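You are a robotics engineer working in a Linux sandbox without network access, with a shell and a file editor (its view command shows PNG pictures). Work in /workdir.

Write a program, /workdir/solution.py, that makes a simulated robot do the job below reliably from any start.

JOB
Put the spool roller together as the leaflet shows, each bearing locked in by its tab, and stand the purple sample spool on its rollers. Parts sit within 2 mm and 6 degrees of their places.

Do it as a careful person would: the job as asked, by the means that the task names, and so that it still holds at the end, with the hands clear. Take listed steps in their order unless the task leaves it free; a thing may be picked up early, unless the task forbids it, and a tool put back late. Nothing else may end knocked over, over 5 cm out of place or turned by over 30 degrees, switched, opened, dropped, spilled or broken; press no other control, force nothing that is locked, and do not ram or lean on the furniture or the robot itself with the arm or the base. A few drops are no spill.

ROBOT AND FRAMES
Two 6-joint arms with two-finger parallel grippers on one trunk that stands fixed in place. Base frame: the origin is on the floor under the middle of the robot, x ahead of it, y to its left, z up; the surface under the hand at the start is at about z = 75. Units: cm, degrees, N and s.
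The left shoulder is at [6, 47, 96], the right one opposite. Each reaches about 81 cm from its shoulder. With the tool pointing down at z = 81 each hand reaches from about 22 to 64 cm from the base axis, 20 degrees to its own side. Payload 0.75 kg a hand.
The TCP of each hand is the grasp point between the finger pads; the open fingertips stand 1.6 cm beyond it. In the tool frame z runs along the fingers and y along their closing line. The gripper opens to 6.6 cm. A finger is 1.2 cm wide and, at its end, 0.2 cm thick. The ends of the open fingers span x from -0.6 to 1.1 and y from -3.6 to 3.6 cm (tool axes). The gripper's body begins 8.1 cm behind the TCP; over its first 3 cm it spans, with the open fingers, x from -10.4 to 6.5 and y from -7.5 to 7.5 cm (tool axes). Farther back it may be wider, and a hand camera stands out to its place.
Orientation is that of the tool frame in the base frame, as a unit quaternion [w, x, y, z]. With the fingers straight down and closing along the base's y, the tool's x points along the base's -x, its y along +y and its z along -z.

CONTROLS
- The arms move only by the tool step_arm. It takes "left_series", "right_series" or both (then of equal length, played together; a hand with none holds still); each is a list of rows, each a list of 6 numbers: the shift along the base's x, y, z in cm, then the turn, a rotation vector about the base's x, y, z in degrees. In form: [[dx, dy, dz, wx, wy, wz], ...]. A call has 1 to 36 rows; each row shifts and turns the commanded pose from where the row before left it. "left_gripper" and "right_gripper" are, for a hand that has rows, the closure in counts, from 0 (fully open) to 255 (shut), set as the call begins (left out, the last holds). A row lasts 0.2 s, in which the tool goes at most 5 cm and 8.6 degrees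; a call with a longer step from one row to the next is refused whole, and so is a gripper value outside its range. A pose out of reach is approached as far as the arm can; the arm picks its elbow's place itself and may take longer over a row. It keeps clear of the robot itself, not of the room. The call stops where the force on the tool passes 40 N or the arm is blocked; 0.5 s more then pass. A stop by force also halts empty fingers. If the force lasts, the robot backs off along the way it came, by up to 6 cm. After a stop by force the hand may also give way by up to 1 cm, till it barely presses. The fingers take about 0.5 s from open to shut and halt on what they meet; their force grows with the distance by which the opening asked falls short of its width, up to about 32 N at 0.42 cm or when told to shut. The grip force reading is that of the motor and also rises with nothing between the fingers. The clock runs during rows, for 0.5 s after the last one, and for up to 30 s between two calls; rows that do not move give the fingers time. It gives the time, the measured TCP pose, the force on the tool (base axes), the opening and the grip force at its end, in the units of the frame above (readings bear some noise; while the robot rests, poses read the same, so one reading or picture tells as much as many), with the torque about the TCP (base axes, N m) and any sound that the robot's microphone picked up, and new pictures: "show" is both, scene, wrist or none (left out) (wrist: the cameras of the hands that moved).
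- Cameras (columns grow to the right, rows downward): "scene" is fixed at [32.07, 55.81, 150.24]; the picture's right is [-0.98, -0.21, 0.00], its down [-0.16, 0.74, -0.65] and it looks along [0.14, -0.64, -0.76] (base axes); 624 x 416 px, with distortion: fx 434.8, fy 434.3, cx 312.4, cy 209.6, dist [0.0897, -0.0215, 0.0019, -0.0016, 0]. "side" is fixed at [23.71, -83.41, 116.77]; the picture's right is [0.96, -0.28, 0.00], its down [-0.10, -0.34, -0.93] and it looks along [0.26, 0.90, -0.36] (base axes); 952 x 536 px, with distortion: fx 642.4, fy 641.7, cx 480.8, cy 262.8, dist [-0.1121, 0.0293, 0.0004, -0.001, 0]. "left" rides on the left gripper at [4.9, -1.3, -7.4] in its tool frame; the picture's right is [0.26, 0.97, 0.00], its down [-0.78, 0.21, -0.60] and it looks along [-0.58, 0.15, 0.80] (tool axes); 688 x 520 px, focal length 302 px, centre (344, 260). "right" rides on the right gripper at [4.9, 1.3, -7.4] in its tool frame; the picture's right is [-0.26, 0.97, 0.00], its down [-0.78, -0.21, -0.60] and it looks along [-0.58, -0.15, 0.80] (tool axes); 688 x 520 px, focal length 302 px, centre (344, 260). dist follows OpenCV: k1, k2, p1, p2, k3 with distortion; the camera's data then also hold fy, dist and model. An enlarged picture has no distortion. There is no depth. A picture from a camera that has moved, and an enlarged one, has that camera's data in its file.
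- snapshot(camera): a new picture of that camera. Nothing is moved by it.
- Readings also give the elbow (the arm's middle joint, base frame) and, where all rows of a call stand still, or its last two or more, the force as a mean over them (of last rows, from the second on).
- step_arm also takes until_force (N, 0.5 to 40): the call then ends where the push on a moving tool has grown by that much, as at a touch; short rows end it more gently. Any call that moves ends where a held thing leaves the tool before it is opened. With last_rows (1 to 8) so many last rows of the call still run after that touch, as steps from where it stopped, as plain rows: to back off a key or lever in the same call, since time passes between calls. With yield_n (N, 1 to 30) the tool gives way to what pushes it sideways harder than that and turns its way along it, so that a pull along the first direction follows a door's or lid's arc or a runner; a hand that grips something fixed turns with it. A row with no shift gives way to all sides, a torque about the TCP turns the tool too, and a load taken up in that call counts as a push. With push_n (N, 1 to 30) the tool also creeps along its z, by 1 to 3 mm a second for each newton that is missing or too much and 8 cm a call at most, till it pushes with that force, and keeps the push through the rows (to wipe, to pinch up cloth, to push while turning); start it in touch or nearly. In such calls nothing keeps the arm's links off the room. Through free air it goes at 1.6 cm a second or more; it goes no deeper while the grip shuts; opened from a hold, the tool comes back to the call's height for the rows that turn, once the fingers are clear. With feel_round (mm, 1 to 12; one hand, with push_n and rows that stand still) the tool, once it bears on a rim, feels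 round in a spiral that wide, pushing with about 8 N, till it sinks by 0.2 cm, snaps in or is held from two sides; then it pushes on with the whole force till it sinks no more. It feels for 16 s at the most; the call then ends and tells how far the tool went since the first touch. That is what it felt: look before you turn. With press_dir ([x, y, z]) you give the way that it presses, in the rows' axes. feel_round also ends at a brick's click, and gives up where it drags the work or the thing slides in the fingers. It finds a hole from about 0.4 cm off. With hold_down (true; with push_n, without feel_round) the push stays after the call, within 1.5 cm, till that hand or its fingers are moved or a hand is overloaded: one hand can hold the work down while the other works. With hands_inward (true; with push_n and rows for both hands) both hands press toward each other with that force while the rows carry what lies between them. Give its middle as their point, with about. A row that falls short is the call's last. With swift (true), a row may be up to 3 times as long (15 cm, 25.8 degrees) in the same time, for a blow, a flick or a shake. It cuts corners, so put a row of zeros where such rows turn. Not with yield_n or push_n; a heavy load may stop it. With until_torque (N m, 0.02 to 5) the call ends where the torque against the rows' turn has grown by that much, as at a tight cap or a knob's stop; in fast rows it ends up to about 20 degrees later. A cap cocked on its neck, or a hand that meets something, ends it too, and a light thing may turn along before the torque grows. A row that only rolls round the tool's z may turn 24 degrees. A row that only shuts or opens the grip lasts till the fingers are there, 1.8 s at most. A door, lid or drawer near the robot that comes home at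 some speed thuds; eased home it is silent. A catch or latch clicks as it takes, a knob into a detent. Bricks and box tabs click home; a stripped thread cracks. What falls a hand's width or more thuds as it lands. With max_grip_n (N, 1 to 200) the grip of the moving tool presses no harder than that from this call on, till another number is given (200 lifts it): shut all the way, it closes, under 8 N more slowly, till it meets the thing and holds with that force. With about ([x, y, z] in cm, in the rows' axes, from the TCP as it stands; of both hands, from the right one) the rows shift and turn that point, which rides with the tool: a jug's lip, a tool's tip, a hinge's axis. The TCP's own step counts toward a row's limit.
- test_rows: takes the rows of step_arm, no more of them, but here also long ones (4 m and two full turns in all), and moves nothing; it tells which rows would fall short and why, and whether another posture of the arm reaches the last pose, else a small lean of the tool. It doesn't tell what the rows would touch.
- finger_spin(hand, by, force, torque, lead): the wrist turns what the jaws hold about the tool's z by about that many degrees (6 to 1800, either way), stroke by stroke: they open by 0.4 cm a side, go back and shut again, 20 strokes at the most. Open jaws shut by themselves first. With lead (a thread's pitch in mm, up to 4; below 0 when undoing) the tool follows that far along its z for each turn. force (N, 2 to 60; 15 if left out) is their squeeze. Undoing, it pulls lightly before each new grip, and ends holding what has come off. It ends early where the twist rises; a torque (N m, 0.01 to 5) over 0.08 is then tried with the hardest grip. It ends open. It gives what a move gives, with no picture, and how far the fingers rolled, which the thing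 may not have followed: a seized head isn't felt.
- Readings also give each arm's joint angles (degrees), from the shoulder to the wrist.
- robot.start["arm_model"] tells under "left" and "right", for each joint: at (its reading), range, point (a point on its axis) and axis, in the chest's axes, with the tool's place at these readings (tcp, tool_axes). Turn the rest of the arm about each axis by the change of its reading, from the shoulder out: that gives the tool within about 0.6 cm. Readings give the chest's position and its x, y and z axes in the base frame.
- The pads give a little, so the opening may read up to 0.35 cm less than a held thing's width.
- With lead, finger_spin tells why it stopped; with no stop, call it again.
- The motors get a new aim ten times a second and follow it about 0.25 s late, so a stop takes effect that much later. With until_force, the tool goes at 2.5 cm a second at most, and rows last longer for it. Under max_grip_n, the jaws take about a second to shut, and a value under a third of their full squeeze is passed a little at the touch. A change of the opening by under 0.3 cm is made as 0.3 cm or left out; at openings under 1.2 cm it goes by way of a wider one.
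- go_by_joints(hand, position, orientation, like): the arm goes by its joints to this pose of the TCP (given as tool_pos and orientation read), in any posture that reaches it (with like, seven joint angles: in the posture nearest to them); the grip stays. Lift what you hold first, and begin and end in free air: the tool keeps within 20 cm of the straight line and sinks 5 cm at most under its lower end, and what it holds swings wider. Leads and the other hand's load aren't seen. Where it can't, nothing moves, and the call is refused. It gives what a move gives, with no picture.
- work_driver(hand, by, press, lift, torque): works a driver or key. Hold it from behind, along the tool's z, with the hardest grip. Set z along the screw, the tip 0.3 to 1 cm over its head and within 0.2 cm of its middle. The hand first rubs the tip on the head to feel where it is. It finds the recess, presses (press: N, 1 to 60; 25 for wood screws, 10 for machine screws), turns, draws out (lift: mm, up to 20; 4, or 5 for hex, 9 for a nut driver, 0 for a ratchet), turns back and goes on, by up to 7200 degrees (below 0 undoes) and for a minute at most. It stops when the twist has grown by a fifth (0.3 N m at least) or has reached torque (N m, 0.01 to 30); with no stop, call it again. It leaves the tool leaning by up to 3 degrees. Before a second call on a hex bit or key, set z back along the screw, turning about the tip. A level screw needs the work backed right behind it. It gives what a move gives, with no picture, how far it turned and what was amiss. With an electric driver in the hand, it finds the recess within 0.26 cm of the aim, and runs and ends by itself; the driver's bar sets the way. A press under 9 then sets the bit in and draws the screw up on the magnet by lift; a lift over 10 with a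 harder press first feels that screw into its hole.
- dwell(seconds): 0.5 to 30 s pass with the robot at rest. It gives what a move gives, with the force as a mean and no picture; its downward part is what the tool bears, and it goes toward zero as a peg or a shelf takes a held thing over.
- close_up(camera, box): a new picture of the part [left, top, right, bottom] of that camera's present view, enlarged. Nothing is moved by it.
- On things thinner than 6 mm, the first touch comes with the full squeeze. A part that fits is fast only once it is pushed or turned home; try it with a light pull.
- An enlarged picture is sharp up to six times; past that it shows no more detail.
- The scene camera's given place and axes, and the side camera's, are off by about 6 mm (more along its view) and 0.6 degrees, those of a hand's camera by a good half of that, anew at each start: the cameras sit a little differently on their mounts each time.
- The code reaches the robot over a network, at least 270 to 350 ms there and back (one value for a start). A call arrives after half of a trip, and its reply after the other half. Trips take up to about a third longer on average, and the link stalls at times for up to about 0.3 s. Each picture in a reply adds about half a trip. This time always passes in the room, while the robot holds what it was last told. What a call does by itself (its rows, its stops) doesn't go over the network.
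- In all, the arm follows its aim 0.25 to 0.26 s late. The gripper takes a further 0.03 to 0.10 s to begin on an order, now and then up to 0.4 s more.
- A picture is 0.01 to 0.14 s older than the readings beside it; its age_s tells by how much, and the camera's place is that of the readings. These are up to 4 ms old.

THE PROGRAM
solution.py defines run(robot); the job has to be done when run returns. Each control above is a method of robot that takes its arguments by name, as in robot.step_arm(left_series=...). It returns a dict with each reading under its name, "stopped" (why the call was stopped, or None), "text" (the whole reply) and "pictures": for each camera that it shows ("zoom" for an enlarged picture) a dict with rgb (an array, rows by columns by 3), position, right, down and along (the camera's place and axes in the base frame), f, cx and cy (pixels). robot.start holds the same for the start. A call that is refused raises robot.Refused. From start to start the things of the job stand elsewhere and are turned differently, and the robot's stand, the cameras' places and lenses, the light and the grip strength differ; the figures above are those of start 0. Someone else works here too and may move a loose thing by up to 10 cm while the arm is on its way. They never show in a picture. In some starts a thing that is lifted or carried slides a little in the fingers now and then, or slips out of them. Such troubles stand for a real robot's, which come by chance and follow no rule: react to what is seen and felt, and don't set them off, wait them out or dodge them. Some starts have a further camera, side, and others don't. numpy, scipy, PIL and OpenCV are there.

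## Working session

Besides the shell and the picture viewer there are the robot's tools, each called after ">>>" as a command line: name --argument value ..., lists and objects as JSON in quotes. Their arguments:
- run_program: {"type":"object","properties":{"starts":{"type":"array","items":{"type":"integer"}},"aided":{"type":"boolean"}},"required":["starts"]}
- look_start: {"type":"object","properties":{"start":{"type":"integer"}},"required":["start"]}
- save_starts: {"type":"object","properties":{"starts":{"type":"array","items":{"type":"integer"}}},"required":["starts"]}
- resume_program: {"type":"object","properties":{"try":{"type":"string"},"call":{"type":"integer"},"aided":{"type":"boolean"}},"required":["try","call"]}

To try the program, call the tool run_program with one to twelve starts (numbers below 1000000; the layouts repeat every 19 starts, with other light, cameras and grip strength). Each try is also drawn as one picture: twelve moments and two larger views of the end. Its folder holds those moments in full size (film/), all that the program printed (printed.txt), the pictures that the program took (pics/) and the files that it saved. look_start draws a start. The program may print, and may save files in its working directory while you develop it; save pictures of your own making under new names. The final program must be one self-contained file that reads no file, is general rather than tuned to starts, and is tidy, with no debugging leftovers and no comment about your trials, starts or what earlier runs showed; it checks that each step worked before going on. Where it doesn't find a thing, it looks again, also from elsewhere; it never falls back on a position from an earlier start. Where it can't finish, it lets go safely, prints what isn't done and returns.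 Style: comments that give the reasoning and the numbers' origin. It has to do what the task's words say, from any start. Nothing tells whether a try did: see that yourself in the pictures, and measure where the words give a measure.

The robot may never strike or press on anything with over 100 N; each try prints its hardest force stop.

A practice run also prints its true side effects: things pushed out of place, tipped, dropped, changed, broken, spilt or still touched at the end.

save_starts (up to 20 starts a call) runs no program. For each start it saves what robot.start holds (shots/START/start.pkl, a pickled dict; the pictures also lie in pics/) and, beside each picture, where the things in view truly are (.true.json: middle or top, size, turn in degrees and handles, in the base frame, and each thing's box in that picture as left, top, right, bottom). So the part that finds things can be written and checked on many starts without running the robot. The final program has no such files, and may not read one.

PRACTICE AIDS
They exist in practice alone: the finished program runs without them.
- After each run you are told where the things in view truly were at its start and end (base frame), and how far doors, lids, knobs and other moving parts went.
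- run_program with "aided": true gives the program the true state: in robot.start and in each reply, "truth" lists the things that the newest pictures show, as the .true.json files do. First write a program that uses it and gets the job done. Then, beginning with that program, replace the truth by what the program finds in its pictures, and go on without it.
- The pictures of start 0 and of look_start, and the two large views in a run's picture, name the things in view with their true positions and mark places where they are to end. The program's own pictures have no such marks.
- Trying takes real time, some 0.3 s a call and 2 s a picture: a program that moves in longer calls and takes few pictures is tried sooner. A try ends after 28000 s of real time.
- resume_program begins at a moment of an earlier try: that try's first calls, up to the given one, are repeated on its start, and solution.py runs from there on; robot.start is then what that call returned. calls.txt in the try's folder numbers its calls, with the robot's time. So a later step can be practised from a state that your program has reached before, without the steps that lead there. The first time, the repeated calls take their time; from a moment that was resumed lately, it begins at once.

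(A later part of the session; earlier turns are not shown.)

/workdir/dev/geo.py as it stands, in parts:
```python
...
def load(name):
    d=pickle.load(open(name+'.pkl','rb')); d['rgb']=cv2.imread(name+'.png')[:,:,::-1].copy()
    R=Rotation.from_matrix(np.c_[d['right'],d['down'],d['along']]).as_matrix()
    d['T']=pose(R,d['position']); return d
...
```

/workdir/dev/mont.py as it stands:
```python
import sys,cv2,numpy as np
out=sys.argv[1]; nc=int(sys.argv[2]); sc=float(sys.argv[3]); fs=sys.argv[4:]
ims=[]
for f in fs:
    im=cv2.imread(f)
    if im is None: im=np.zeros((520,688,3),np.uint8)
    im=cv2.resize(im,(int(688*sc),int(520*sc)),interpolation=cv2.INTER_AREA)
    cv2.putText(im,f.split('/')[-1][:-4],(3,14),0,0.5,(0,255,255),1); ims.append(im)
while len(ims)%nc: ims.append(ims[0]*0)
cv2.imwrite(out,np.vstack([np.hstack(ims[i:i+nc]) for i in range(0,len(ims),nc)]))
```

```bash
cd /workdir; cat dev/e4.py; cut -c1-260 runs/006_start1/printed.txt | head -120
```

```text
def fk(h,q):
    s=1 if h=='right' else -1
    A=rv([0,0,s*q[0]]); B=A@rv([0,q[1]+q[3],0]); R=B@rv([0,0,s*q[4]])@rv([0,q[5],0])@rv([0,0,s*q[6]])
    return T_(R,SH[h]+A@rv([0,q[1]+11.31,0])@[0,0,30.594]+B@[0,0,30.]+20*R[:,2])
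def run(robot):
    x=X(robot)
    tr={}
    for t in robot.start['truth']: tr.setdefault(t['name'],[]).append(np.array(t['centre']))
    for k in tr: tr[k].sort(key=lambda c:-c[1])
    B=tr['roller base'][0]
    if B[1]>5:
        h='left'; x.go('right',T_(DOWN,[35,-30,104])); x.go(h,T_(rv([35,0,0]).T@DOWN,[45,8,86]),hold=3)
        def rep(name,f,n):
            print(name); P=[]
            for i in range(n):
                x.last=f(i); P.append(np.r_[x.pose(h)[:3,3],ik(h,x.pose(h))[[0,1,3,4,5,6]],x.last[h+'_contact_force'],x.last['t']])
            print(np.array(P)-np.r_[P[0][:9],0,0,0,P[0][-1]])
        z=[0]*6
        rep('dwell',lambda i:robot.dwell(seconds=0.5),5)
        rep('zero1',lambda i:robot.step_arm(left_series=[z]),10)
        rep('zero8',lambda i:robot.step_arm(left_series=[z]*8),6)
        rep('other',lambda i:robot.step_arm(right_series=[z]),4)
        rep('down',lambda i:robot.step_arm(left_series=[[0,0,-.2,0,0,0]]),14)
        rep('downuf',lambda i:robot.step_arm(left_series=[[0,0,-.2,0,0,0]],until_force=20),6)
        print(x.last['text'])
        for T in [T_(DOWN,[xx,30,zz]) for xx in(14,18,22,26,30) for zz in(77,82)]+[T_(rv([0,-40,0])@DOWN,[xx,30,77]) for xx in(26,30,34,38)]:
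            C=x.pose(h); U=T.copy(); U[2,3]=95
            r=robot.test_rows(left_series=[list(np.r_[U[:3,3]-C[:3,3],rvec(U[:3,:3]@C[:3,:3].T)]),[0,0,T[2,3]-95,0,0,0]]); print(T[:3,3],r['text'], list(r))
        return
    rng=np.random.default_rng(0)
    for h,F in (('left',tr['side frame'][0]),('right',tr['side frame'][1])):
        o='left' if h=='right' else 'right'; s=1 if h=='left' else -1
        x.go(o,T_(DOWN,[30,-35*s,104])); vs=[]
        for yaw in np.linspace(-170,70,16)*s:
            for _ in range(200):
                T=view(h,F,yaw,rng.uniform(-30,35),rng.uniform(16,36))
                if ok(h,T) and T[2,3]>(86 if h=='left' else 92) and ik(h,T)[5]>25 and abs(ik(h,T)[4])<70: vs.append(T); break
        for i,T in enumerate(vs):
            x.go(h,T,hold=2); dist=np.linalg.norm((T@camT(h))[:3,3]-F)
            C=x.pose(h)@camT(h); u=proj(dict(position=C[:3,3],right=C[:3,0],down=C[:3,1],along=C[:3,2],f=302,cx=344,cy=260),F); r=7*302/dist
            x.zoom(h,[max(0,u[0]-r*1.32),max(0,u[1]-r),min(688,u[0]+r*1.32),min(520,u[1]+r)],f'{h}{i}z')
right t 2.4 cmd [ 35. -30. 104.] err [0.16 0.33 0.23] [ 0.34  0.46 -0.46] F [3.9, 2.5, 0.6] J [30.4, -3.6, 0.0, 97.6, 0.5, 86.2, 30.7] gap 6.61
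left t 5.3 cmd [45.  8. 86.] err [-0.55  0.04 -0.13] [0.45 0.21 0.29] F [-3.3, 1.9, 0.9] J [35.7, 33.7, 0.0, 87.1, 40.7, 45.1, 10.2] gap 6.61
dwell
[[ 0.    0.    0.    0.    0.    0.    0.    0.    0.   -3.1   2.3   1.3   0.  ]
 [ 0.03 -0.01  0.   -0.05  0.04 -0.01  0.23 -0.02 -0.22 -2.    2.5   1.1   1.4 ]
 [ 0.05 -0.02  0.01 -0.01  0.    0.03  0.13 -0.17 -0.04 -2.9   2.8   1.7   2.8 ]
 [ 0.08 -0.02  0.02 -0.03  0.03 -0.05  0.11 -0.13 -0.02 -2.4   2.2   1.4   4.3 ]
 [ 0.1  -0.03  0.05 -0.04  0.04 -0.13  0.06 -0.07  0.05 -2.9   1.8  -0.6   5.7 ]]
zero1
[[ 0.    0.    0.    0.    0.    0.    0.    0.    0.   -2.6   0.5   0.9   0.  ]
 [ 0.01  0.    0.   -0.01  0.01 -0.02 -0.01  0.01  0.   -2.1   1.8  -0.2   1.1 ]
 [ 0.03  0.    0.   -0.02  0.04 -0.07 -0.02  0.04  0.01 -1.9   1.3   0.9   2.2 ]
 [ 0.04 -0.01  0.   -0.06  0.05 -0.03  0.22 -0.01 -0.21 -2.    1.7   1.2   3.3 ]
 [ 0.06  0.   -0.03 -0.06  0.06  0.01  0.24 -0.12 -0.4  -2.    1.8   0.6   4.4 ]
 [ 0.07  0.   -0.03 -0.07  0.08 -0.01  0.23 -0.11 -0.4  -1.9   1.    0.1   5.5 ]
 [ 0.08  0.   -0.03 -0.08  0.09 -0.04  0.23 -0.1  -0.39 -1.3   0.9   0.8   6.6 ]
 [ 0.09  0.   -0.03 -0.09  0.1  -0.06  0.22 -0.08 -0.39 -1.6   0.8   0.5   7.7 ]
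 [ 0.1   0.   -0.04 -0.09  0.13 -0.08  0.22 -0.08 -0.4  -1.4   1.1   0.4   8.9 ]
 [ 0.11  0.   -0.04 -0.1   0.14 -0.11  0.22 -0.07 -0.39 -1.4   0.6   1.1  10.  ]]
zero8
[[ 0.    0.    0.    0.    0.    0.    0.    0.    0.   -1.8   0.4   1.1   0.  ]
 [ 0.02  0.   -0.01 -0.01  0.02 -0.02 -0.   -0.03  0.11 -0.3  -0.8  -0.2   2.6 ]
 [ 0.03  0.01 -0.02 -0.02  0.03 -0.02  0.   -0.03  0.08 -1.4   1.1   0.5   5.1 ]
 [ 0.04  0.01 -0.03 -0.03  0.06 -0.04  0.01 -0.03  0.07 -0.9   0.5   1.5   7.6 ]
 [ 0.05  0.01 -0.04 -0.04  0.08 -0.06  0.01 -0.03  0.06 -1.6   0.9   0.   10.1 ]
 [ 0.05  0.01 -0.04 -0.04  0.08 -0.06  0.01 -0.03  0.06 -0.5   0.3   0.6  12.7 ]]
other
[[ 0.    0.    0.    0.    0.    0.    0.    0.    0.   -1.2   0.9   0.2   0.  ]
 [ 0.    0.    0.    0.    0.    0.    0.    0.    0.   -0.6   0.6   0.4   1.2 ]
 [ 0.    0.   -0.01  0.    0.01  0.    0.01 -0.01 -0.01 -0.4   0.5   0.6   2.3 ]
 [ 0.    0.   -0.01  0.    0.01  0.    0.01 -0.01 -0.01 -1.3  -0.5   1.1   3.4 ]]
down
[[ 0.    0.    0.    0.    0.    0.    0.    0.    0.   -0.4  -0.7   1.3   0.  ]
 [ 0.07 -0.04  0.    0.   -0.04  0.19  0.38 -0.48 -0.44 -0.3  -0.9   1.8   1.2 ]
 [ 0.11 -0.06 -0.08  0.03  0.05  0.21  0.41 -0.71 -0.41  0.1  -1.    1.9   2.3 ]
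 [ 0.1  -0.07 -0.25  0.04  0.21  0.28  0.57 -0.9  -0.63  0.9  -1.1   1.1   3.4 ]
 [ 0.13 -0.06 -0.49  0.01  0.48  0.32  0.79 -1.11 -0.95  0.9   0.2   1.8   4.5 ]
 [ 0.07 -0.03 -0.77 -0.01  0.72  0.49  1.11 -1.27 -1.47  0.   -0.8   1.    5.6 ]
 [ 0.08 -0.04 -0.94 -0.01  0.92  0.51  1.26 -1.43 -1.67  0.9   0.    1.8   6.6 ]
 [ 0.02  0.01 -1.12 -0.01  0.98  0.81  1.52 -1.69 -2.03  0.   -0.5   2.8   7.7 ]
 [-0.02  0.03 -1.32 -0.01  1.19  0.82  1.55 -1.7  -2.23  1.   -0.9   1.8   8.8 ]
 [ 0.01  0.03 -1.62 -0.05  1.52  0.93  2.02 -2.04 -2.7   0.    1.2   0.8  10.  ]
 [ 0.02  0.01 -1.82 -0.02  1.73  0.99  2.21 -2.33 -3.08  0.8  -0.9   1.6  11.1 ]
 [ 0.02 -0.02 -1.99  0.02  1.92  1.02  2.36 -2.55 -3.15  0.5  -0.3   0.9  12.2 ]
 [ 0.01  0.04 -2.3  -0.03  2.24  1.07  2.5  -2.67 -3.44 -0.9  -0.2   1.6  13.3 ]
 [-0.01  0.   -2.44  0.05  2.35  1.18  2.64 -2.99 -3.61 -0.3   0.    1.9  14.4 ]]
downuf
[[ 0.    0.    0.    0.    0.    0.    0.    0.    0.    0.3  -0.5   1.1   0.  ]
 [ 0.02 -0.02 -0.14  0.06  0.1   0.13  0.15 -0.42 -0.24  0.9  -0.7   1.6   1.1 ]
 [ 0.01 -0.02 -0.33  0.08  0.28  0.23  0.36 -0.66 -0.4   1.   -1.1   1.7   2.2 ]
 [-0.03  0.01 -0.48  0.07  0.38  0.38  0.57 -0.8  -0.79  1.   -0.4   1.7   3.3 ]
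 [-0.04 -0.01 -0.74  0.06  0.73  0.33  0.81 -0.9  -1.08 -1.   -0.4   2.3   4.3 ]
 [-0.13 -0.04 -1.    0.02  1.12  0.23  1.27 -0.65 -1.45 -0.5   0.5   1.4   5.4 ]]
t: 65.0
left_tool_pos: [44.7, 7.96, 82.23]
left_orientation: [0.001, -0.003, 0.953, -0.303]
left_contact_force: [-0.5, 0.5, 1.4]
left_torque: [0.03, 0.02, -0.02]
left_finger_gap: 6.61
left_grasp_force: 0.1
left_joint angles: [35.5, 37.7, 0.0, 88.1, 45.3, 41.2, 4.2]
left_elbow: [24.79, 33.6, 116.1]
right_tool_pos: [35.0, -29.88, 104.35]
right_orientation: [-0.003, 0.003, 1.0, 0.004]
right_contact_force: [0.5, 1.0, -0.1]
right_torque: [0.0, 0.01, 0.0]
right_finger_gap: 6.61
right_grasp_force: 0.1
right_joint angles: [30.2, -4.2, 0.0, 98.1, 0.6, 86.2, 30.4]
right_elbow: [9.32, -45.1, 126.39]
left joints allow a turn about the tool's z of: [180.0, -170.0]
chest position: [-0.01, 0.01, 96.01]
chest axes: [[1.0, 0.0, 0.0], [0.0, 1.0, 0.0], [0.0, 0.0, 1.0]]
[14. 30. 77.] left hand would fall short: row 2 (row 2: the arm would meet the robot's body; short by 7.9 cm and 0.0 degrees; no clear posture reaches the last pose from here) ['stopped', 'text', 'left hand would fall short', 'truth', 'pictures']
[14. 30. 82.] left hand would fall short: row 2 (row 2: the arm would meet the robot's body; short by 2.8 cm and 0.0 degrees; no clear posture reaches the last pose from here) ['stopped', 'text', 'left hand would fall short', 'truth', 'pictures']
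[18. 30. 77.] left hand would fall short: row 2 (row 2: the arm would meet the robot's body; short by 7.9 cm and 0.0 degrees; no clear posture reaches the last pose from here) ['stopped', 'text', 'left hand would fall short', 'truth', 'pictures']
[18. 30. 82.] left hand would fall short: row 2 (row 2: the arm would meet the robot's body; short by 2.8 cm and 0.0 degrees; no clear posture reaches the last pose from here) ['stopped', 'text', 'left hand would fall short', 'truth', 'pictures']
[22. 30. 77.] every row is in reach ['stopped', 'text', 'every row is in reach', 'truth', 'pictures']
[22. 30. 82.] every row is in reach ['stopped', 'text', 'every row is in reach', 'truth', 'pictures']
[26. 30. 77.] every row is in reach ['stopped', 'text', 'every row is in reach', 'truth', 'pictures']
[26. 30. 82.] every row is in reach ['stopped', 'text', 'every row is in reach', 'truth', 'pictures']
[30. 30. 77.] every row is in reach ['stopped', 'text', 'every row is in reach', 'truth', 'pictures']
[30. 30. 82.] every row is in reach ['stopped', 'text', 'every row is in reach', 'truth', 'pictures']
[26. 30. 77.] left hand would fall short: row 2 (row 2: the arm would meet the robot's body; short by 4.5 cm and 0.0 degrees; no clear posture reaches the last pose from here; it does with the tool turned by [0.0, 30.0, 0.0] degrees about the base axes) ['stop
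[30. 30. 77.] every row is in reach ['stopped', 'text', 'every row is in reach', 'truth', 'pictures']
[34. 30. 77.] every row is in reach ['stopped', 'text', 'every row is in reach', 'truth', 'pictures']
[38. 30. 77.] every row is in reach ['stopped', 'text', 'every row is in reach', 'truth', 'pictures']
```

```bash
cd /workdir; cat dev/geo.py dev/shape.py dev/m_frame.py
```

```text
import numpy as np, cv2, pickle
from scipy.spatial.transform import Rotation
np.set_printoptions(precision=3, suppress=True, linewidth=170)
def rot(v): return Rotation.from_rotvec(np.radians(v)).as_matrix()
def rotvec(R): return np.degrees(Rotation.from_matrix(R).as_rotvec())
def pose(R=np.eye(3), p=(0,0,0)):
    T=np.eye(4); T[:3,:3]=R; T[:3,3]=p; return T
def inv(T): return pose(T[:3,:3].T,-T[:3,:3].T@T[:3,3])
def app(T,P): return np.asarray(P)@T[:3,:3].T+T[:3,3]
def load(name):
    d=pickle.load(open(name+'.pkl','rb')); d['rgb']=cv2.imread(name+'.png')[:,:,::-1].copy()
    R=Rotation.from_matrix(np.c_[d['right'],d['down'],d['along']]).as_matrix()
    d['T']=pose(R,d['position']); return d
def prj(d,Pc): return Pc[...,:2]/Pc[...,2:]*d['f']+[d['cx'],d['cy']]
from geo import *
from scipy.ndimage import map_coordinates, gaussian_filter1d
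AX={'x':(1,2,0),'y':(2,0,1),'z':(0,1,2)}
def lift(axis,uv,w):
    P=np.zeros((len(uv),3)); a,b,c=AX[axis]; P[:,a],P[:,b],P[:,c]=uv[:,0],uv[:,1],w; return P
def prism_planes(axis,poly,w0,w1):
    poly=np.asarray(poly,float); e=np.roll(poly,-1,0)-poly
    n=np.c_[e[:,1],-e[:,0]]/np.linalg.norm(e,axis=1)[:,None]
    n*=np.sign(((poly-poly.mean(0))*n).sum(1))[:,None]
    N=np.vstack([lift(axis,n,0),lift(axis,np.zeros((2,2)),[-1,1])])
    return np.c_[N,np.r_[(n*poly).sum(1),-min(w0,w1),max(w0,w1)]]
def ngon(c,r,n=40):
    a=(np.arange(n)+.5)*2*np.pi/n; return np.c_[np.cos(a),np.sin(a)]*r+c
class Shape:
    def __init__(s,step=0.25,counts=None):
        s.pieces=[]; s.P=[]; s.Tn=[]; s.limbs=[]; s.step=step; s.counts=iter(counts) if counts else None; s.made=[]; s.paint=[]
    def _n(s,L,lo):
        n=next(s.counts) if s.counts else max(lo,int(round(L/s.step))); s.made.append(n); return n
    def line(s,a,b,paint=False):
        a,b=np.array(a,float),np.array(b,float); L=np.linalg.norm(b-a); n=s._n(L,1)
        s.P.append(a+np.outer((np.arange(n)+.5)/n,b-a)); s.Tn.append(np.tile((b-a)/L,(n,1))); s.paint.append(np.full(n,paint))
    def circle(s,axis,c,r,w,paint=False):
        n=s._n(2*np.pi*r,12); d=ngon(0,1,n)
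        s.P.append(lift(axis,d*r+c,w)); s.Tn.append(lift(axis,np.c_[-d[:,1],d[:,0]],0)); s.paint.append(np.full(n,paint))
    def prism(s,axis,poly,w0,w1,cut=None,edges=True):
        poly=np.array(poly,float); s.pieces.append((prism_planes(axis,poly,w0,w1),cut))
        if not edges: return
        A,B=lift(axis,poly,w0),lift(axis,poly,w1)
        for i in range(len(poly)): s.line(A[i-1],A[i]); s.line(B[i-1],B[i]); s.line(A[i],B[i])
    def box(s,x0,x1,y0,y1,z0,z1,**k): s.prism('z',[(x0,y0),(x1,y0),(x1,y1),(x0,y1)],z0,z1,**k)
    def cyl(s,axis,c,r,w0,w1,cut=None,rims=True):
        c=np.array(c,float); s.pieces.append((prism_planes(axis,ngon(c,r,64 if r>3 else 40),w0,w1),cut))
        if rims: s.circle(axis,c,r,w0); s.circle(axis,c,r,w1)
        n=s._n(abs(w1-w0),2); s.limbs.append((axis,c,r,w0+(np.arange(n)+.5)/n*(w1-w0)))
    def inside(s,P):
        o=np.zeros(P.shape[:-1],bool)
        for pl,cut in s.pieces:
            i=(P@pl[:,:3].T<=pl[:,3]+1e-6).all(-1)
            if cut is not None: i&=~(P@cut[:,:3].T<cut[:,3]).all(-1)
            o|=i
        return o
    def done(s,like=None):
        P,T,paint=np.vstack(s.P),np.vstack(s.Tn),np.concatenate(s.paint)
        if like is None:
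            a=np.cross(T,np.eye(3)[np.abs(T).argmin(1)]); a/=np.linalg.norm(a,axis=1)[:,None]; b=np.cross(T,a)
            d=ngon(0,1,16); D=a[:,None]*d[:,:1]+b[:,None]*d[:,1:]
            occ=s.inside(P[:,None]+0.03*D); n=occ.sum(1)
            keep=((n>0)&(n<=6))|((n>=10)&(n<=14))|paint
            _,first=np.unique(np.round(P/0.02).astype(int),axis=0,return_index=True); u=np.zeros(len(P),bool); u[first]=True
            s.keep=keep&u
            out=(D*~occ[...,None]).sum(1)[s.keep]; s.out=out/(np.linalg.norm(out,axis=1)[:,None]+1e-9)
        else: s.keep,s.out=like.keep,like.out
        s.pts,s.tan=P[s.keep],T[s.keep]
        return s
    def samples(s,eye):
        P,T,O=[s.pts],[s.tan],[s.out]
        for axis,c,r,w in s.limbs:
            a,b,_=AX[axis]; e=eye[[a,b]]-c; D=np.linalg.norm(e)
            th=np.arccos(min(1,r/D))
            for sg in(-1,1):
                an=np.arctan2(e[1],e[0])+sg*th; d=np.tile([np.cos(an),np.sin(an)],(len(w),1))
                P.append(lift(axis,c+r*d,w)); T.append(lift(axis,0*d,1)); O.append(lift(axis,d,0))
        return np.vstack(P),np.vstack(T),np.vstack(O)
    def hits(s,eye,P,far=1.0):
        """which of the rays from eye to P (times far) pass through the shape"""
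        V=P-eye; o=np.zeros(len(P),bool)
        def span(pl):
            den=V@pl[:,:3].T; den[np.abs(den)<1e-9]=1e-9; t=(pl[:,3]-pl[:,:3]@eye)/den
            return np.where(den<0,t,0).max(1),np.where(den>0,t,far).min(1).clip(max=far)
        for pl,cut in s.pieces:
            a,b=span(pl); h=a<b
            if cut is not None:
                c,d=span(cut); h&=~((c<=a)&(d>=b))
            o|=h
        return o
def edge_points(d,shape,T):
    eye=inv(T)[:3,3]; P,Tn,O=shape.samples(eye)
    vis=~shape.hits(eye,P+0.03*O)
    Pc=app(T,P); u=prj(d,Pc); t=prj(d,Pc+1e-3*Tn@T[:3,:3].T)-u; L=np.linalg.norm(t,axis=1)
    vis&=(L>1e-3*d['f']/Pc[:,2]*0.25)&(Pc[:,2]>1)
    t/=L[:,None]+1e-12; n=np.c_[-t[:,1],t[:,0]]
    H,W=d['rgb'].shape[:2]; vis&=(u[:,0]>3)&(u[:,1]>3)&(u[:,0]<W-4)&(u[:,1]<H-4)
    return P,u,n,vis
def profiles(img,u,n,R,step=1.0):
    s=np.arange(-R,R+.01,step); t=np.c_[n[:,1],-n[:,0]]; acc=0
    for k in(-2,-1,0,1,2):
        q=(u[:,None]+s[None,:,None]*n[:,None]+k*step*t[:,None]-0.5).astype(np.float32)
        acc=acc+cv2.remap(img,q[...,0],q[...,1],cv2.INTER_LINEAR,borderMode=cv2.BORDER_REPLICATE)
    return s,acc/5
def peaks(d,u,n,R):
    if 'img' not in d: d['img']=np.sqrt(d['rgb'].astype(np.float32)+4)
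    s,pr=profiles(d['img'],u,n,R)
    g=np.linalg.norm(gaussian_filter1d(pr,1.0,axis=1,order=1,mode='nearest'),axis=2)
    m=g[:,1:-1]; pk=(m>g[:,:-2])&(m>=g[:,2:])
    off=0.5*(g[:,:-2]-g[:,2:])/np.minimum(g[:,:-2]-2*m+g[:,2:],-1e-6)
    return s[1:-1]+np.clip(off,-.5,.5),np.where(pk,np.minimum(m,0.8)*(m>0.07),0)
def pick(pos,st,cur,sig):
    w=st*np.exp(-0.5*((pos-cur[:,None])/sig)**2); k=w.argmax(1); i=np.arange(len(k))
    return pos[i,k],w[i,k]
def draw(d,shape,T,im=None,col=(0,255,0),sc=1):
    if im is None: im=cv2.resize(d['rgb'][:,:,::-1],None,fx=sc,fy=sc,interpolation=cv2.INTER_CUBIC)
    P,u,n,vis=edge_points(d,shape,T)
    for p,m in zip(u[vis]*sc-0.5,n[vis]):
        t=np.array([m[1],-m[0]])*1.5
        cv2.line(im,tuple(np.int32((p-t)*16)),tuple(np.int32((p+t)*16)),col,1,cv2.LINE_AA,4)
    return im
def coarse(d,shape,T,mask,rng=120):
    """2-D shift that lays the model's outline on a colour mask"""
    P,u,n,vis=edge_points(d,shape,T)
    eye=inv(T)[:3,3]; H,W=mask.shape
    g=np.stack(np.meshgrid(np.arange(-rng,W+rng,4),np.arange(-rng,H+rng,4)),-1)
    rays=np.concatenate([(g-[d['cx'],d['cy']])/d['f'],np.ones(g.shape[:2]+(1,))],-1).reshape(-1,3)
    m=shape.hits(eye,app(inv(T),rays),100).reshape(g.shape[:2]).astype(np.float32)
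    mk=mask[::4,::4].astype(np.float32)
    r=cv2.matchTemplate(m,mk*2-0.8,cv2.TM_CCORR); y,x=np.unravel_index(r.argmax(),r.shape)
    sh=-(np.array([x,y])*4-rng); T=T.copy(); T[:2,3]+=sh*T[2,3]/d['f']; return T
def bundle(ds,Ts,make,par,free,sigs=(16,12,8,6,4,3,2,1.5,1.2,1.2),par_from=4,masks=None):
    par=dict(par); Ts=list(Ts)
    for it,sig in enumerate(sigs):
        sh=make(par).done(); fr=free if it>=par_from else []
        var=[make({**par,k:par[k]+1e-3},sh.made).done(sh) for k in fr]
        obs=[]
        for i,(d,T) in enumerate(zip(ds,Ts)):
            P,u,n,vis=edge_points(d,sh,T)
            if masks: vis[vis]&=~masks[i][np.int32(u[vis,1]),np.int32(u[vis,0])]
            eye=inv(T)[:3,3]; P,u,n=P[vis],u[vis],n[vis]
            J=[]
            for k in range(6):
                e=np.zeros(6); e[k]=1e-3
                J.append(((prj(d,app(T@pose(rot(e[3:]),e[:3]),P))-u)*n).sum(1)/1e-3)
            for v in var: J.append(((prj(d,app(T,v.samples(eye)[0][vis]))-u)*n).sum(1)/1e-3)
            obs.append((np.array(J).T,)+peaks(d,u,n,int(2.5*sig)+3))
        N=6*len(ds)+len(fr); x=np.zeros(N)
        for _ in range(6):
            A=np.eye(N)*1e-2; A[6*len(ds):,6*len(ds):]*=3000; b=np.zeros(N); rms=[]
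            for i,(J,pos,st) in enumerate(obs):
                ix=np.r_[6*i:6*i+6,6*len(ds):N]; r,w=pick(pos,st,J@x[ix],sig)
                A[np.ix_(ix,ix)]+=J.T@(J*w[:,None]); b[ix]+=J.T@(w*r)
                rms.append((np.sqrt((w*(r-J@x[ix])**2).sum()/w.sum()),(w>0.05).mean()))
            x=np.linalg.solve(A,b)
        for i in range(len(ds)): Ts[i]=Ts[i]@pose(rot(x[6*i+3:6*i+6]),x[6*i:6*i+3])
        for k,v in zip(fr,x[6*len(ds):]): par[k]+=v
    print('rms,frac',np.round(rms,2).tolist()); print({k:round(float(par[k]),3) for k in free})
    return Ts,par
from shape import *
def make(p,counts=None):
    s=Shape(0.2,counts); g=lambda k:p[k]
    L,H,t,cx,cz,r,pd,sw,sz,ch=[p[k] for k in 'L H t cx cz r pd sw sz ch'.split()]
    s.box(-L,L,-t,t,0,1.4)
    for m in(-1,1):
        c=m*cx; cut=prism_planes('y',ngon([cz,c],r),t-pd,3)
        s.prism('y',[(1.4,m*L),(H,m*L),(H,c+m*(sw+ch)),(H-p['ch2'],c+m*sw),(1.4,c+m*sw)],-t,t,cut=cut)
        s.prism('y',[(1.4,0),(H,0),(H,c-m*(sw+ch)),(H-p['ch2'],c-m*sw),(1.4,c-m*sw)],-t,t,cut=cut)
        s.box(c-sw,c+sw,-t,t,1.4,sz,cut=cut)
        s.circle('y',[cz,c],r,t); s.circle('y',[cz,c],r,t-pd); s.circle('y',[p['cz2'],c],p['r2'],p['cy'])
        s.box(c-p['cw'],c+p['cw'],t,p['cy'],p['c0'],p['c1'],cut=prism_planes('y',ngon([p['cz2'],c],p['r2']),t-.01,3))
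        for k in(-1,1):
            w=np.sqrt(p['r2']**2-(p['cz2']-p['c1'])**2); s.line([c+k*w,t,p['c1']],[c+k*w,p['cy'],p['c1']])
            s.box(c+k*p['pw'],c+k*p['cw'],t,p['ry'],p['c1'],p['rz'])
            s.box(c+k*p['lw'],c+k*p['pw'],p['ly'],p['ry'],p['c1'],p['lz'])
    return s
par=dict(L=5.2,H=5,t=.6,cx=3,cz=3.3,cz2=3.3,r=1.13,r2=1.13,pd=.75,sw=.45,sz=2.85,ch=.15,ch2=.2,cy=1.9,cw=1.95,c0=1.5,c1=2.6,pw=1.55,lw=1.22,ry=1.25,ly=1.0,rz=4.8,lz=4.75)
if __name__=='__main__':
    ds=[load(f'../runs/004_start1/f{i}z') for i in range(13)]
    W=pose(rot([0,0,-2]),[45.3-0.023,22.1-0.65,75.4])
    sh=make(par).done(); Ts=[]; masks=[]
    for d in ds:
        c=d['rgb'].astype(float); m=(c[...,0]>1.6*c[...,1])&(c[...,0]>60)
        Ts.append(coarse(d,sh,inv(d['T'])@W,m))
        masks.append(cv2.dilate(cv2.erode(((c.max(2)<70)&~m).astype(np.uint8),np.ones((25,25))),np.ones((33,33)))>0)
    free=[k for k in par if k not in('L','H')]
    Ts,par=bundle(ds,Ts,make,par,free,sigs=(16,16,12,12,8,8,6,6,5,4,4,3,3,2,2,1.5,1.2,1.2),masks=masks)
    pickle.dump((Ts,par),open('frame_fit.pkl','wb'))
    sh=make(par).done()
    ims=[draw(ds[i],sh,Ts[i]) for i in (3,4,7,2)]
    cv2.imwrite('/tmp/m.png',np.vstack([np.hstack(ims[:2]),np.hstack(ims[2:])]))
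    for d,T in zip(ds,Ts):
        C=W@inv(T); print(C[:3,3]-d['T'][:3,3],rotvec(C[:3,:3]@d['T'][:3,:3].T),d['read']['left_joint angles'])
```

View /workdir/start0/pics/000_scene.png

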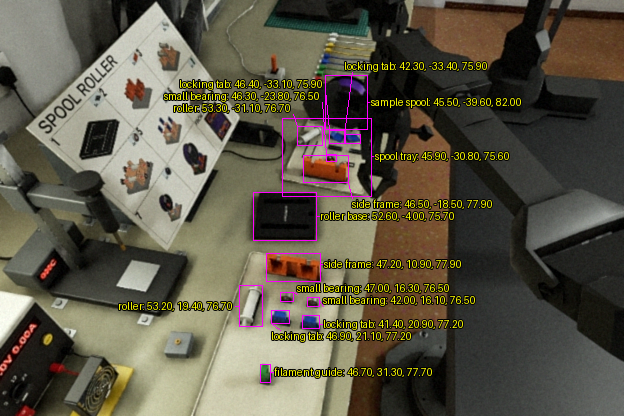

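```bash
cd /workdir; cat dev/m_rest.py dev/m_fing.py; ls runs/004_start1 runs/004_start5 runs/006_start0 | tr '\n' ' '; ls shots/0 shots/0/pics; python3 -c "
import json
for t in json.load(open('shots/0/pics/000_scene.true.json')) if isinstance(json.load(open('shots/0/pics/000_scene.true.json')),list) else [json.load(open('shots/0/pics/000_scene.true.json'))]: print(t)
" | cut -c1-3000
```

```text
from shape import *
import sys
def ring(s,a,b,w,h,z0=0):
    s.box(-a-w,a+w,-b-w,-b,z0,h); s.box(-a-w,a+w,b,b+w,z0,h); s.box(-a-w,-a,-b,b,z0,h); s.box(a,a+w,-b,b,z0,h)
def rbox(s,lo,hi,r):
    lo,hi=np.array(lo)+r,np.array(hi)-r
    for k,ax in enumerate('xyz'):
        e=np.eye(3)[k]*r; s.box(*np.c_[lo-e,hi+e].ravel(),edges=False); a,b,c=AX[ax]
        for u in(lo[a],hi[a]):
            for v in(lo[b],hi[b]): s.cyl(ax,[u,v],r,lo[c],hi[c],rims=False)
def tab(p,counts=None):
    s=Shape(0.15,counts); s.box(-1.5,1.5,-p['t'],p['t'],0,p['bz']); rbox(s,[-p['hw'],p['y0'],p['hz']],[p['hw'],p['y1'],p['H']],p['rr'])
    ring(s,p['a'],p['b'],p['w'],p['h'],p['z0']); return s
def bearing(p,counts=None):
    s=Shape(0.15,counts); cut=prism_planes('y',ngon([1.1,0],p['ri']),-1,1); s.cyl('y',[1.1,0],1.1,-p['t'],p['t'],cut=cut)
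    for m in(-1,1):
        s.circle('y',[1.1,0],p['ri'],m*p['t']); s.circle('y',[1.1,0],p['s0'],m*p['t'],True); s.circle('y',[1.1,0],p['s1'],m*p['t'],True)
    ring(s,p['a'],p['b'],p['w'],p['h'],p['z0']); return s
def roller(p,counts=None):
    s=Shape(0.15,counts); c=[1.3,0]
    s.cyl('y',c,p['r'],-p['f0'],p['f0'])
    for m in(-1,1):
        s.cyl('y',c,p['R'],m*p['f0'],m*p['f1']); s.cyl('y',c,p['rs'],m*p['f1'],m*4.15)
        s.box(m*p['a'],m*p['b'],-p['l'],p['l'],0,p['h'])
    return s
def guide(p,counts=None):
    s=Shape(0.15,counts); cut=prism_planes('x',ngon([0,p['cz']],p['ri']),-1,1)
    s.box(-p['tx'],p['tx'],-p['ty'],p['ty'],0,p['cz']-.7); s.cyl('x',[0,p['cz']],1.0,-p['t'],p['t'],cut=cut)
    for m in(-1,1): s.circle('x',[0,p['cz']],p['ri'],m*p['t'])
    ring(s,p['a'],p['b'],p['w'],p['h'],0); return s
def base(p,counts=None):
    s=Shape(0.25,counts); X,Y,H=p['X'],6.5,p['H']; y0,y1,sl=p['y0'],p['y1'],p['sl']; c=p['c']
    s.box(-X,X,-Y,Y,0,p['fl'],edges=False)
    for m in(-1,1):
        s.box(-X,X,m*y1,m*Y,0,H,edges=False); s.box(m*sl,m*X,y0,y1,0,H,edges=False); s.box(m*sl,m*X,-y1,-y0,0,H,edges=False)
        s.box(-X,X,m*p['g'],m*y0,0,H,edges=False)
        for z in(p['z0'],H):
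            s.line([m*X,-Y+c,z],[m*X,Y-c,z],True); s.line([-X+c,m*Y,z],[X-c,m*Y,z],True)
        for z in(H,):
            for y in(y0,y1): s.line([-sl,m*y,z],[sl,m*y,z])
            for x in(-sl,sl): s.line([x,m*y0,z],[x,m*y1,z])
        s.line([p['gx']-p['g'],m*p['g'],H],[p['gx']+p['g'],m*p['g'],H]); s.line([p['gx']+m*p['g'],-p['g'],H],[p['gx']+m*p['g'],p['g'],H])
        s.box(m*X,p['gx']+m*p['g'],-p['g'],p['g'],0,H,edges=False)
    return s
def spool(p,counts=None):
    s=Shape(0.4,counts); c=[6.6,0]; cut=prism_planes('y',ngon(c,p['ri']),-4,4)
    s.cyl('y',c,p['r'],-p['f0'],p['f0'],cut=cut)
    for m in(-1,1): s.cyl('y',c,6.6,m*p['f0'],m*p['f1'],cut=cut); s.circle('y',c,p['ri'],m*p['f1'])
    return s
import m_frame
def fholder(p,counts=None):
    s=m_frame.make(pickle.load(open('frame_fit.pkl','rb'))[1],counts); ring(s,p['a'],p['b'],p['w'],p['h']); return s
def corr(d,side):
    # rough correction of the camera from the frame fits
    T=d['T'].copy()
    if side=='left': T[:3,:3]=rot([2.5,1,-4])@T[:3,:3]; T[:3,3]+=[.45,.2,.1]
    return T
J={'tab':(tab,dict(t=.15,bz=2.4,hw=1.1,y0=-.6,y1=.6,hz=2.4,H=3.6,rr=.12,a=1.53,b=.18,w=.3,h=.8,z0=0),'004_start1/t',(0,1,3,4,5),[40.2+0,32.4,75.4],lambda c:(c[...,2]>1.5*c[...,0])|(c.max(2)<90)),
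 'bearing':(bearing,dict(t=.35,ri=.4,s0=.6,s1=.92,a=.8,b=.38,w=.3,h=.5,z0=0),'004_start1/b',range(3),[40.5,27.6,75.4],lambda c:(c[...,0]>2*c[...,1])|(c.max(2)<90)),
 'roller':(roller,dict(r=.9,R=1.3,f0=2.7,f1=3.0,rs=.39,a=.85,b=1.15,l=3.3,h=.3),'004_start1/r',range(3),[51.8,30.2,75.4],lambda c:(c[...,2]>.93*c[...,1])),
 'guide':(guide,dict(tx=.5,ty=.5,t=.5,cz=3.6,ri=.4,a=.53,b=.6,w=.3,h=.7),'004_start1/g',(0,2,3),[46,42.4,75.4],lambda c:(c[...,1]>1.4*c[...,0])|(c.max(2)<90)),
 'base':(base,dict(X=6.6,H=1.4,y0=3.15,y1=4.35,sl=5.25,c=.6,fl=.3,g=.55,gx=-5.6,z0=0.0),'004_start5/a',range(7),[41.5,-13.9,75],lambda c:c.max(2)<100),
 'spool':(spool,dict(r=5.8,ri=2.6,f0=2.25,f1=2.5),'004_start5/s',range(4),[42.1,-50.2,75.4],lambda c:(c.max(2)<70)|(c[...,2]>1.3*c[...,1])),
}
if __name__=='__main__':
    ims=[]
    for name in sys.argv[1:]:
        make,par,pre,idx,p,mf=J[name]
        yaw={'base':-17,'spool':3}.get(name,-2)
        if name=='tab': p=[40.2,32.4,75.4]
        ds=[load(f'../runs/{pre}{i}z') for i in idx]
        W=pose(rot([0,0,yaw]),p); sh=make(par).done()
        Ts=[coarse(d,sh,inv(corr(d,'left' if 'start1' in pre else 'right'))@W,mf(d['rgb'].astype(float))) for d in ds]
        print(name); Ts,par=bundle(ds,Ts,make,par,[k for k in par if k not in('c','fl')],sigs=(16,16,12,12,8,8,6,6,5,4,4,3,3,2,2,1.5,1.2,1.2),par_from=2)
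        pickle.dump((Ts,par),open(name+'_fit.pkl','wb'))
        sh=make(par).done(); ims+=[cv2.resize(draw(d,sh,T,col=(0,0,255)),None,fx=.7,fy=.7,interpolation=cv2.INTER_AREA) for d,T in list(zip(ds,Ts))[:3]]
    cv2.imwrite('/tmp/m.png',np.vstack([np.hstack(ims[i:i+3]) for i in range(0,len(ims),3)]))
from shape import *
from scipy.spatial import ConvexHull
import base as B
def qT(r,h):
    q=r[h+'_orientation']; return pose(Rotation.from_quat([q[1],q[2],q[3],q[0]]).as_matrix(),r[h+'_tool_pos'])
def make(p,gap,counts=None):
    s=Shape(0.12,counts); zb=-2.5
    for m in(-1,1):
        A=np.array([[p['x1'],p['y0'],1.6],[p['x0'],p['y0'],1.6],[p['x0'],p['t'],1.6],[p['x1'],p['t'],1.6]])
        C=np.array([[p['xa'],p['ya'],zb],[p['xb'],p['ya'],zb],[p['xb2'],p['yd'],zb],[p['xa2'],p['yc'],zb]])
        for Q in(A,C): Q[:,1]=m*(Q[:,1]+gap/2)
        e=ConvexHull(np.vstack([A,C])).equations; s.pieces.append((np.c_[e[:,:3],-e[:,3]],None))
        for i in range(4): s.line(A[i],A[i-1],True); s.line(A[i],C[i],True)
    return s
par=dict(x1=.84,x0=-.19,y0=0.,t=.08,xa=1.6,xb=-1.6,xa2=1.6,xb2=-1.6,ya=.37,yc=1.98,yd=1.95)
items=[]
for s in range(19):
    st=pickle.load(open(f'../shots/{s}/start.pkl','rb'))
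    for h in('left','right'):
        d=dict(st['pictures'][h]); d['T']=pose(Rotation.from_matrix(np.c_[d['right'],d['down'],d['along']]).as_matrix(),d['position'])
        items.append((d,inv(d['T'])@qT(st,h),st[h+'_finger_gap'],f'{s}{h}',(.3,.35)))
for h in('left','right'):
    Ts=np.array([inv(i[1]) for i in items if i[3].endswith(h)]); print(h,Ts[:,:3,3].mean(0),Ts[:,:3,3].std(0),np.round(Rotation.from_matrix(Ts[:,:3,:3]).mean().as_matrix().T,4).tolist(), Ts[:,:3,:3].std(0).max())
print([round(i[0]['f']) for i in items])
for i in range(6):
    d=load(f'../runs/005_start5/own{i}z'); items.append((d,inv(d['T'])@qT(d['read'],'left'),d['read']['left_finger_gap'],'5left',(.3,.35)))
for i in range(8):
    d=load(f'../runs/005_start5/o{i}z'); items.append((d,inv(d['T'])@qT(d['read'],'right'),d['read']['right_finger_gap'],f'o{i}',(1.5,3)))
groups=sorted({i[3] for i in items}); off={g:np.eye(4) for g in groups}; pri={i[3]:i[4] for i in items}
def dark(d):
    g=d['rgb'].astype(float).max(2); return g<75
for g in groups:
    d,T,gap,_,_=[i for i in items if i[3]==g][-1]
    if g[0]=='o':
        tips={0:[(351,70)],1:[(268,77),(408,186)],2:[(227,117),(456,163)],4:[(381,88)],5:[(353,133)],6:[(336,120)]}
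        d5,T5=items[44+5][:2]; c=app(T5,[.35,0,1.6]); want=np.r_[(np.array(tips[5][0])-[d5['cx'],d5['cy']])/d5['f'],1]*c[2]
        off[g]=pose(p=want-c)
free=list(par)
for it,sig in enumerate((14,14,14,12,12,10,10,8,8,6,6,5,5,4,4,3,3,2,2,1.5,1.2)):
    N=6*len(groups)+len(free); obs=[]; cache={}
    for d,T0,gap,g,_ in items:
        gap=round(gap,1) if gap>6.5 else gap
        if gap not in cache:
            sh=make(par,gap).done(); cache[gap]=sh,[make({**par,k:par[k]+1e-3},gap,sh.made).done(sh) for k in free]
        sh,var=cache[gap]; T=off[g]@T0
        P,u,n,vis=edge_points(d,sh,T)
        if g[0]!='o': vis&=P[:,2]>-1.0
        P,u,n=P[vis],u[vis],n[vis]; J=[]
        for k in range(6):
            e=np.zeros(6); e[k]=1e-3; J.append(((prj(d,app(pose(rot(e[3:]),e[:3])@T,P))-u)*n).sum(1)/1e-3)
        for v in var: J.append(((prj(d,app(T,v.pts[vis]))-u)*n).sum(1)/1e-3)
        k=groups.index(g); obs.append((np.r_[6*k:6*k+6,N-len(free):N],np.array(J).T)+peaks(d,u,n,int(2.5*sig)+3))
    x=np.zeros(N)
    for _ in range(5):
        A=np.zeros((N,N)); b=np.zeros(N); A[-len(free):,-len(free):]=np.eye(len(free))*(30000 if it<10 else 100)*sig; rms=[]
        for k,g in enumerate(groups):
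            w=np.repeat(1/np.array(pri[g])**2,3)*sig**2*3; ix=np.arange(6*k,6*k+6); A[ix,ix]+=w; b[ix]-=w*np.r_[off[g][:3,3],rotvec(off[g][:3,:3])]
        for ix,J,pos,st in obs:
            r,w=pick(pos,st**2,J@x[ix],sig); A[np.ix_(ix,ix)]+=J.T@(J*w[:,None]); b[ix]+=J.T@(w*r); rms.append(np.sqrt((w*(r-J@x[ix])**2).sum()/w.sum()))
        x=np.linalg.solve(A,b)
    for k,g in enumerate(groups): off[g]=pose(rot(x[6*k+3:6*k+6]),x[6*k:6*k+3])@off[g]
    for k,v in zip(free,x[-len(free):]): par[k]+=v
print(np.round(rms,2)); print({k:round(float(v),3) for k,v in par.items()})
O=np.array([np.r_[off[g][:3,3],rotvec(off[g][:3,:3])] for g in groups if g[0]!='o']); print(O.mean(0),O.std(0),np.abs(O).max(0))
ims=[]
for k in(0,39,42,44,46,49):
    d,T0,gap,g,_=items[k]; d=dict(d,rgb=np.uint8((d['rgb']/255.)**.5*255)); ims.append(cv2.resize(draw(d,make(par,gap).done(),off[g]@T0,col=(0,0,255)),None,fx=.7,fy=.7,interpolation=cv2.INTER_AREA))
cv2.imwrite('/tmp/m.png',np.vstack([np.hstack(ims[:3]),np.hstack(ims[3:])]))
runs/004_start1: b0.pkl b0.png b0z.pkl b0z.png b1.pkl b1.png b1z.pkl b1z.png b2.pkl b2.png b2z.pkl b2z.png calls.txt f0.pkl f0.png f0z.pkl f0z.png f1.pkl f1.png f10.pkl f10.png f10z.pkl f10z.png f11.pkl f11.png f11z.pkl f11z.png f12.pkl f12.png f12z.pkl f12z.png f1z.pkl f1z.png f2.pkl f2.png f2z.pkl f2z.png f3.pkl f3.png f3z.pkl f3z.png f4.pkl f4.png f4z.pkl f4z.png f5.pkl f5.png f5z.pkl f5z.png f6.pkl f6.png f6z.pkl f6z.png f7.pkl f7.png f7z.pkl f7z.png f8.pkl f8.png f8z.pkl f8z.png f9.pkl f9.png f9z.pkl f9z.png film film.png g0.pkl g0.png g0z.pkl g0z.png g2.pkl g2.png g2z.pkl g2z.png g3.pkl g3.png g3z.pkl g3z.png pics printed.txt r0.pkl r0.png r0z.pkl r0z.png r1.pkl r1.png r1z.pkl r1z.png r2.pkl r2.png r2z.pkl r2z.png solution.py t0.pkl t0.png t0z.pkl t0z.png t1.pkl t1.png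 t1z.pkl t1z.png t2.pkl t2.png t2z.pkl t2z.png t3.pkl t3.png t3z.pkl t3z.png t4.pkl t4.png t4z.pkl t4z.png t5.pkl t5.png t5z.pkl t5z.png  runs/004_start5: a0.pkl a0.png a0z.pkl a0z.png a1.pkl a1.png a1z.pkl a1z.png a2.pkl a2.png a2z.pkl a2z.png a3.pkl a3.png a3z.pkl a3z.png a4.pkl a4.png a4z.pkl a4z.png a5.pkl a5.png a5z.pkl a5z.png a6.pkl a6.png a6z.pkl a6z.png calls.txt film film.png h0.pkl h0.png h1.pkl h1.png h2.pkl h2.png h3.pkl h3.png hs0.pkl hs0.png hs0z.pkl hs0z.png hs1.pkl hs1.png hs1z.pkl hs1z.png hs2.pkl hs2.png hs2z.pkl hs2z.png hs3.pkl hs3.png hs3z.pkl hs3z.png pics printed.txt s0.pkl s0.png s0z.pkl s0z.png s1.pkl s1.png s1z.pkl s1z.png s2.pkl s2.png s2z.pkl s2z.png s3.pkl s3.png s3z.pkl s3z.png solution.py  runs/006_start0: calls.txt film film.png left0z.pkl left0z.png left10z.pkl left10z.png left11z.pkl left11z.png left12z.pkl left12z.png left13z.pkl left13z.png left14z.pkl left14z.png left15z.pkl left15z.png left1z.pkl left1z.png left2z.pkl left2z.png left3z.pkl left3z.png left4z.pkl left4z.png left5z.pkl left5z.png left6z.pkl left6z.png left7z.pkl left7z.png left8z.pkl left8z.png left9z.pkl left9z.png pics printed.txt right0z.pkl right0z.png right10z.pkl right10z.png right11z.pkl right11z.png right12z.pkl right12z.png right13z.pkl right13z.png right14z.pkl right14z.png right15z.pkl right15z.png right1z.pkl right1z.png right2z.pkl right2z.png right3z.pkl right3z.png right4z.pkl right4z.png right5z.pkl right5z.png right6z.pkl right6z.png right7z.pkl right7z.png right8z.pkl right8z.png right9z.pkl right9z.png solution.py shots/0:
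pics
start.pkl

shots/0/pics:
000_left.json
000_left.png
000_left.true.json
000_right.json
000_right.png
000_right.true.json
000_scene.json
000_scene.png
000_scene.true.json
000_side.json
000_side.png
000_side.true.json
{'time_s': 0.0, 'things': [{'name': 'roller base', 'centre': [52.6, -4.0, 75.7], 'size': [13.0, 13.2, 1.4], 'yaw': -78.0, 'tilt': 0, 'foot_top_z': [75.0, 76.4], 'box': [253, 192, 316, 240]}, {'name': 'side frame', 'centre': [47.2, 10.9, 77.9], 'size': [2.5, 10.4, 5.0], 'yaw': 91.0, 'tilt': 0, 'foot_top_z': [75.4, 80.4], 'box': [266, 253, 320, 281]}, {'name': 'roller', 'centre': [53.2, 19.4, 76.7], 'size': [8.3, 2.6, 2.6], 'yaw': -89.0, 'tilt': 0, 'foot_top_z': [75.4, 77.9], 'box': [239, 285, 262, 326]}, {'name': 'small bearing', 'centre': [42.0, 16.1, 76.5], 'size': [0.7, 2.2, 2.2], 'yaw': -89.0, 'tilt': 1, 'foot_top_z': [75.4, 77.6], 'box': [307, 297, 319, 306]}, {'name': 'locking tab', 'centre': [41.4, 20.9, 77.2], 'size': [1.2, 3.0, 3.6], 'yaw': -89.0, 'tilt': 0, 'foot_top_z': [75.4, 79.0], 'box': [302, 315, 319, 328]}, {'name': 'small bearing', 'centre': [47.0, 16.3, 76.5], 'size': [0.7, 2.2, 2.2], 'yaw': -89.0, 'tilt': 1, 'foot_top_z': [75.4, 77.6], 'box': [280, 292, 293, 301]}, {'name': 'locking tab', 'centre': [46.9, 21.1, 77.2], 'size': [1.2, 3.0, 3.6], 'yaw': -89.0, 'tilt': 0, 'foot_top_z': [75.4, 79.0], 'box': [271, 310, 289, 323]}, {'name': 'side frame', 'centre': [46.5, -18.5, 77.9], 'size': [2.5, 10.4, 5.0], 'yaw': -93.0, 'tilt': 0, 'foot_top_z': [75.4, 80.4], 'box': [303, 155, 348, 182]}, {'name': 'roller', 'centre': [53.3, -31.1, 76.7], 'size': [8.3, 2.6, 2.6], 'yaw': -123.0, 'tilt': 35, 'foot_top_z': [74.9, 78.5], 'box': [297, 126, 322, 145]}, {'name': 'small bearing', 'centre': [42.8, -22.0, 76.5], 'size': [0.7, 2.2, 2.2], 'yaw': -51.0, 'tilt':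 5, 'foot_top_z': [75.3, 77.7]}, {'name': 'locking tab', 'centre': [42.3, -33.4, 75.9], 'size': [1.2, 3.0, 3.6], 'yaw': 32.0, 'tilt': 79, 'foot_top_z': [74.9, 76.8], 'box': [344, 134, 360, 143]}, {'name': 'small bearing', 'centre': [46.3, -23.8, 76.5], 'size': [0.7, 2.2, 2.2], 'yaw': -93.0, 'tilt': 1, 'foot_top_z': [75.4, 77.6], 'box': [326, 154, 336, 161]}, {'name': 'locking tab', 'centre': [46.4, -33.1, 75.9], 'size': [1.2, 3.0, 3.6], 'yaw': -10.0, 'tilt': 79, 'foot_top_z': [74.9, 76.8], 'box': [329, 130, 345, 143]}, {'name': 'filament guide', 'centre': [46.7, 31.3, 77.7], 'size': [2.0, 1.0, 4.6], 'yaw': -89.0, 'tilt': 0, 'foot_top_z': [75.4, 80.0], 'box': [260, 364, 270, 382]}, {'name': 'sample spool', 'centre': [45.5, -39.6, 82.0], 'size': [5.0, 13.2, 13.2], 'yaw': -93.0, 'tilt': 1, 'foot_top_z': [75.3, 88.7], 'box': [325, 75, 367, 129]}, {'name': 'spool tray', 'centre': [45.9, -30.8, 75.6], 'size': [33.0, 20.0, 1.3], 'yaw': -93.0, 'tilt': 0, 'foot_top_z': [75.0, 76.3], 'box': [282, 118, 371, 196]}]}
```

```bash
cd /workdir/runs; python3 ../dev/mont.py /tmp/m.png 3 0.62 004_start1/f3z.png 004_start1/f7z.png 004_start1/t1z.png 004_start1/b1z.png 004_start1/r1z.png 004_start5/a1z.png 004_start1/f3.png 004_start5/s1z.png 004_start1/g2z.png
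```

```text
(no output)
```

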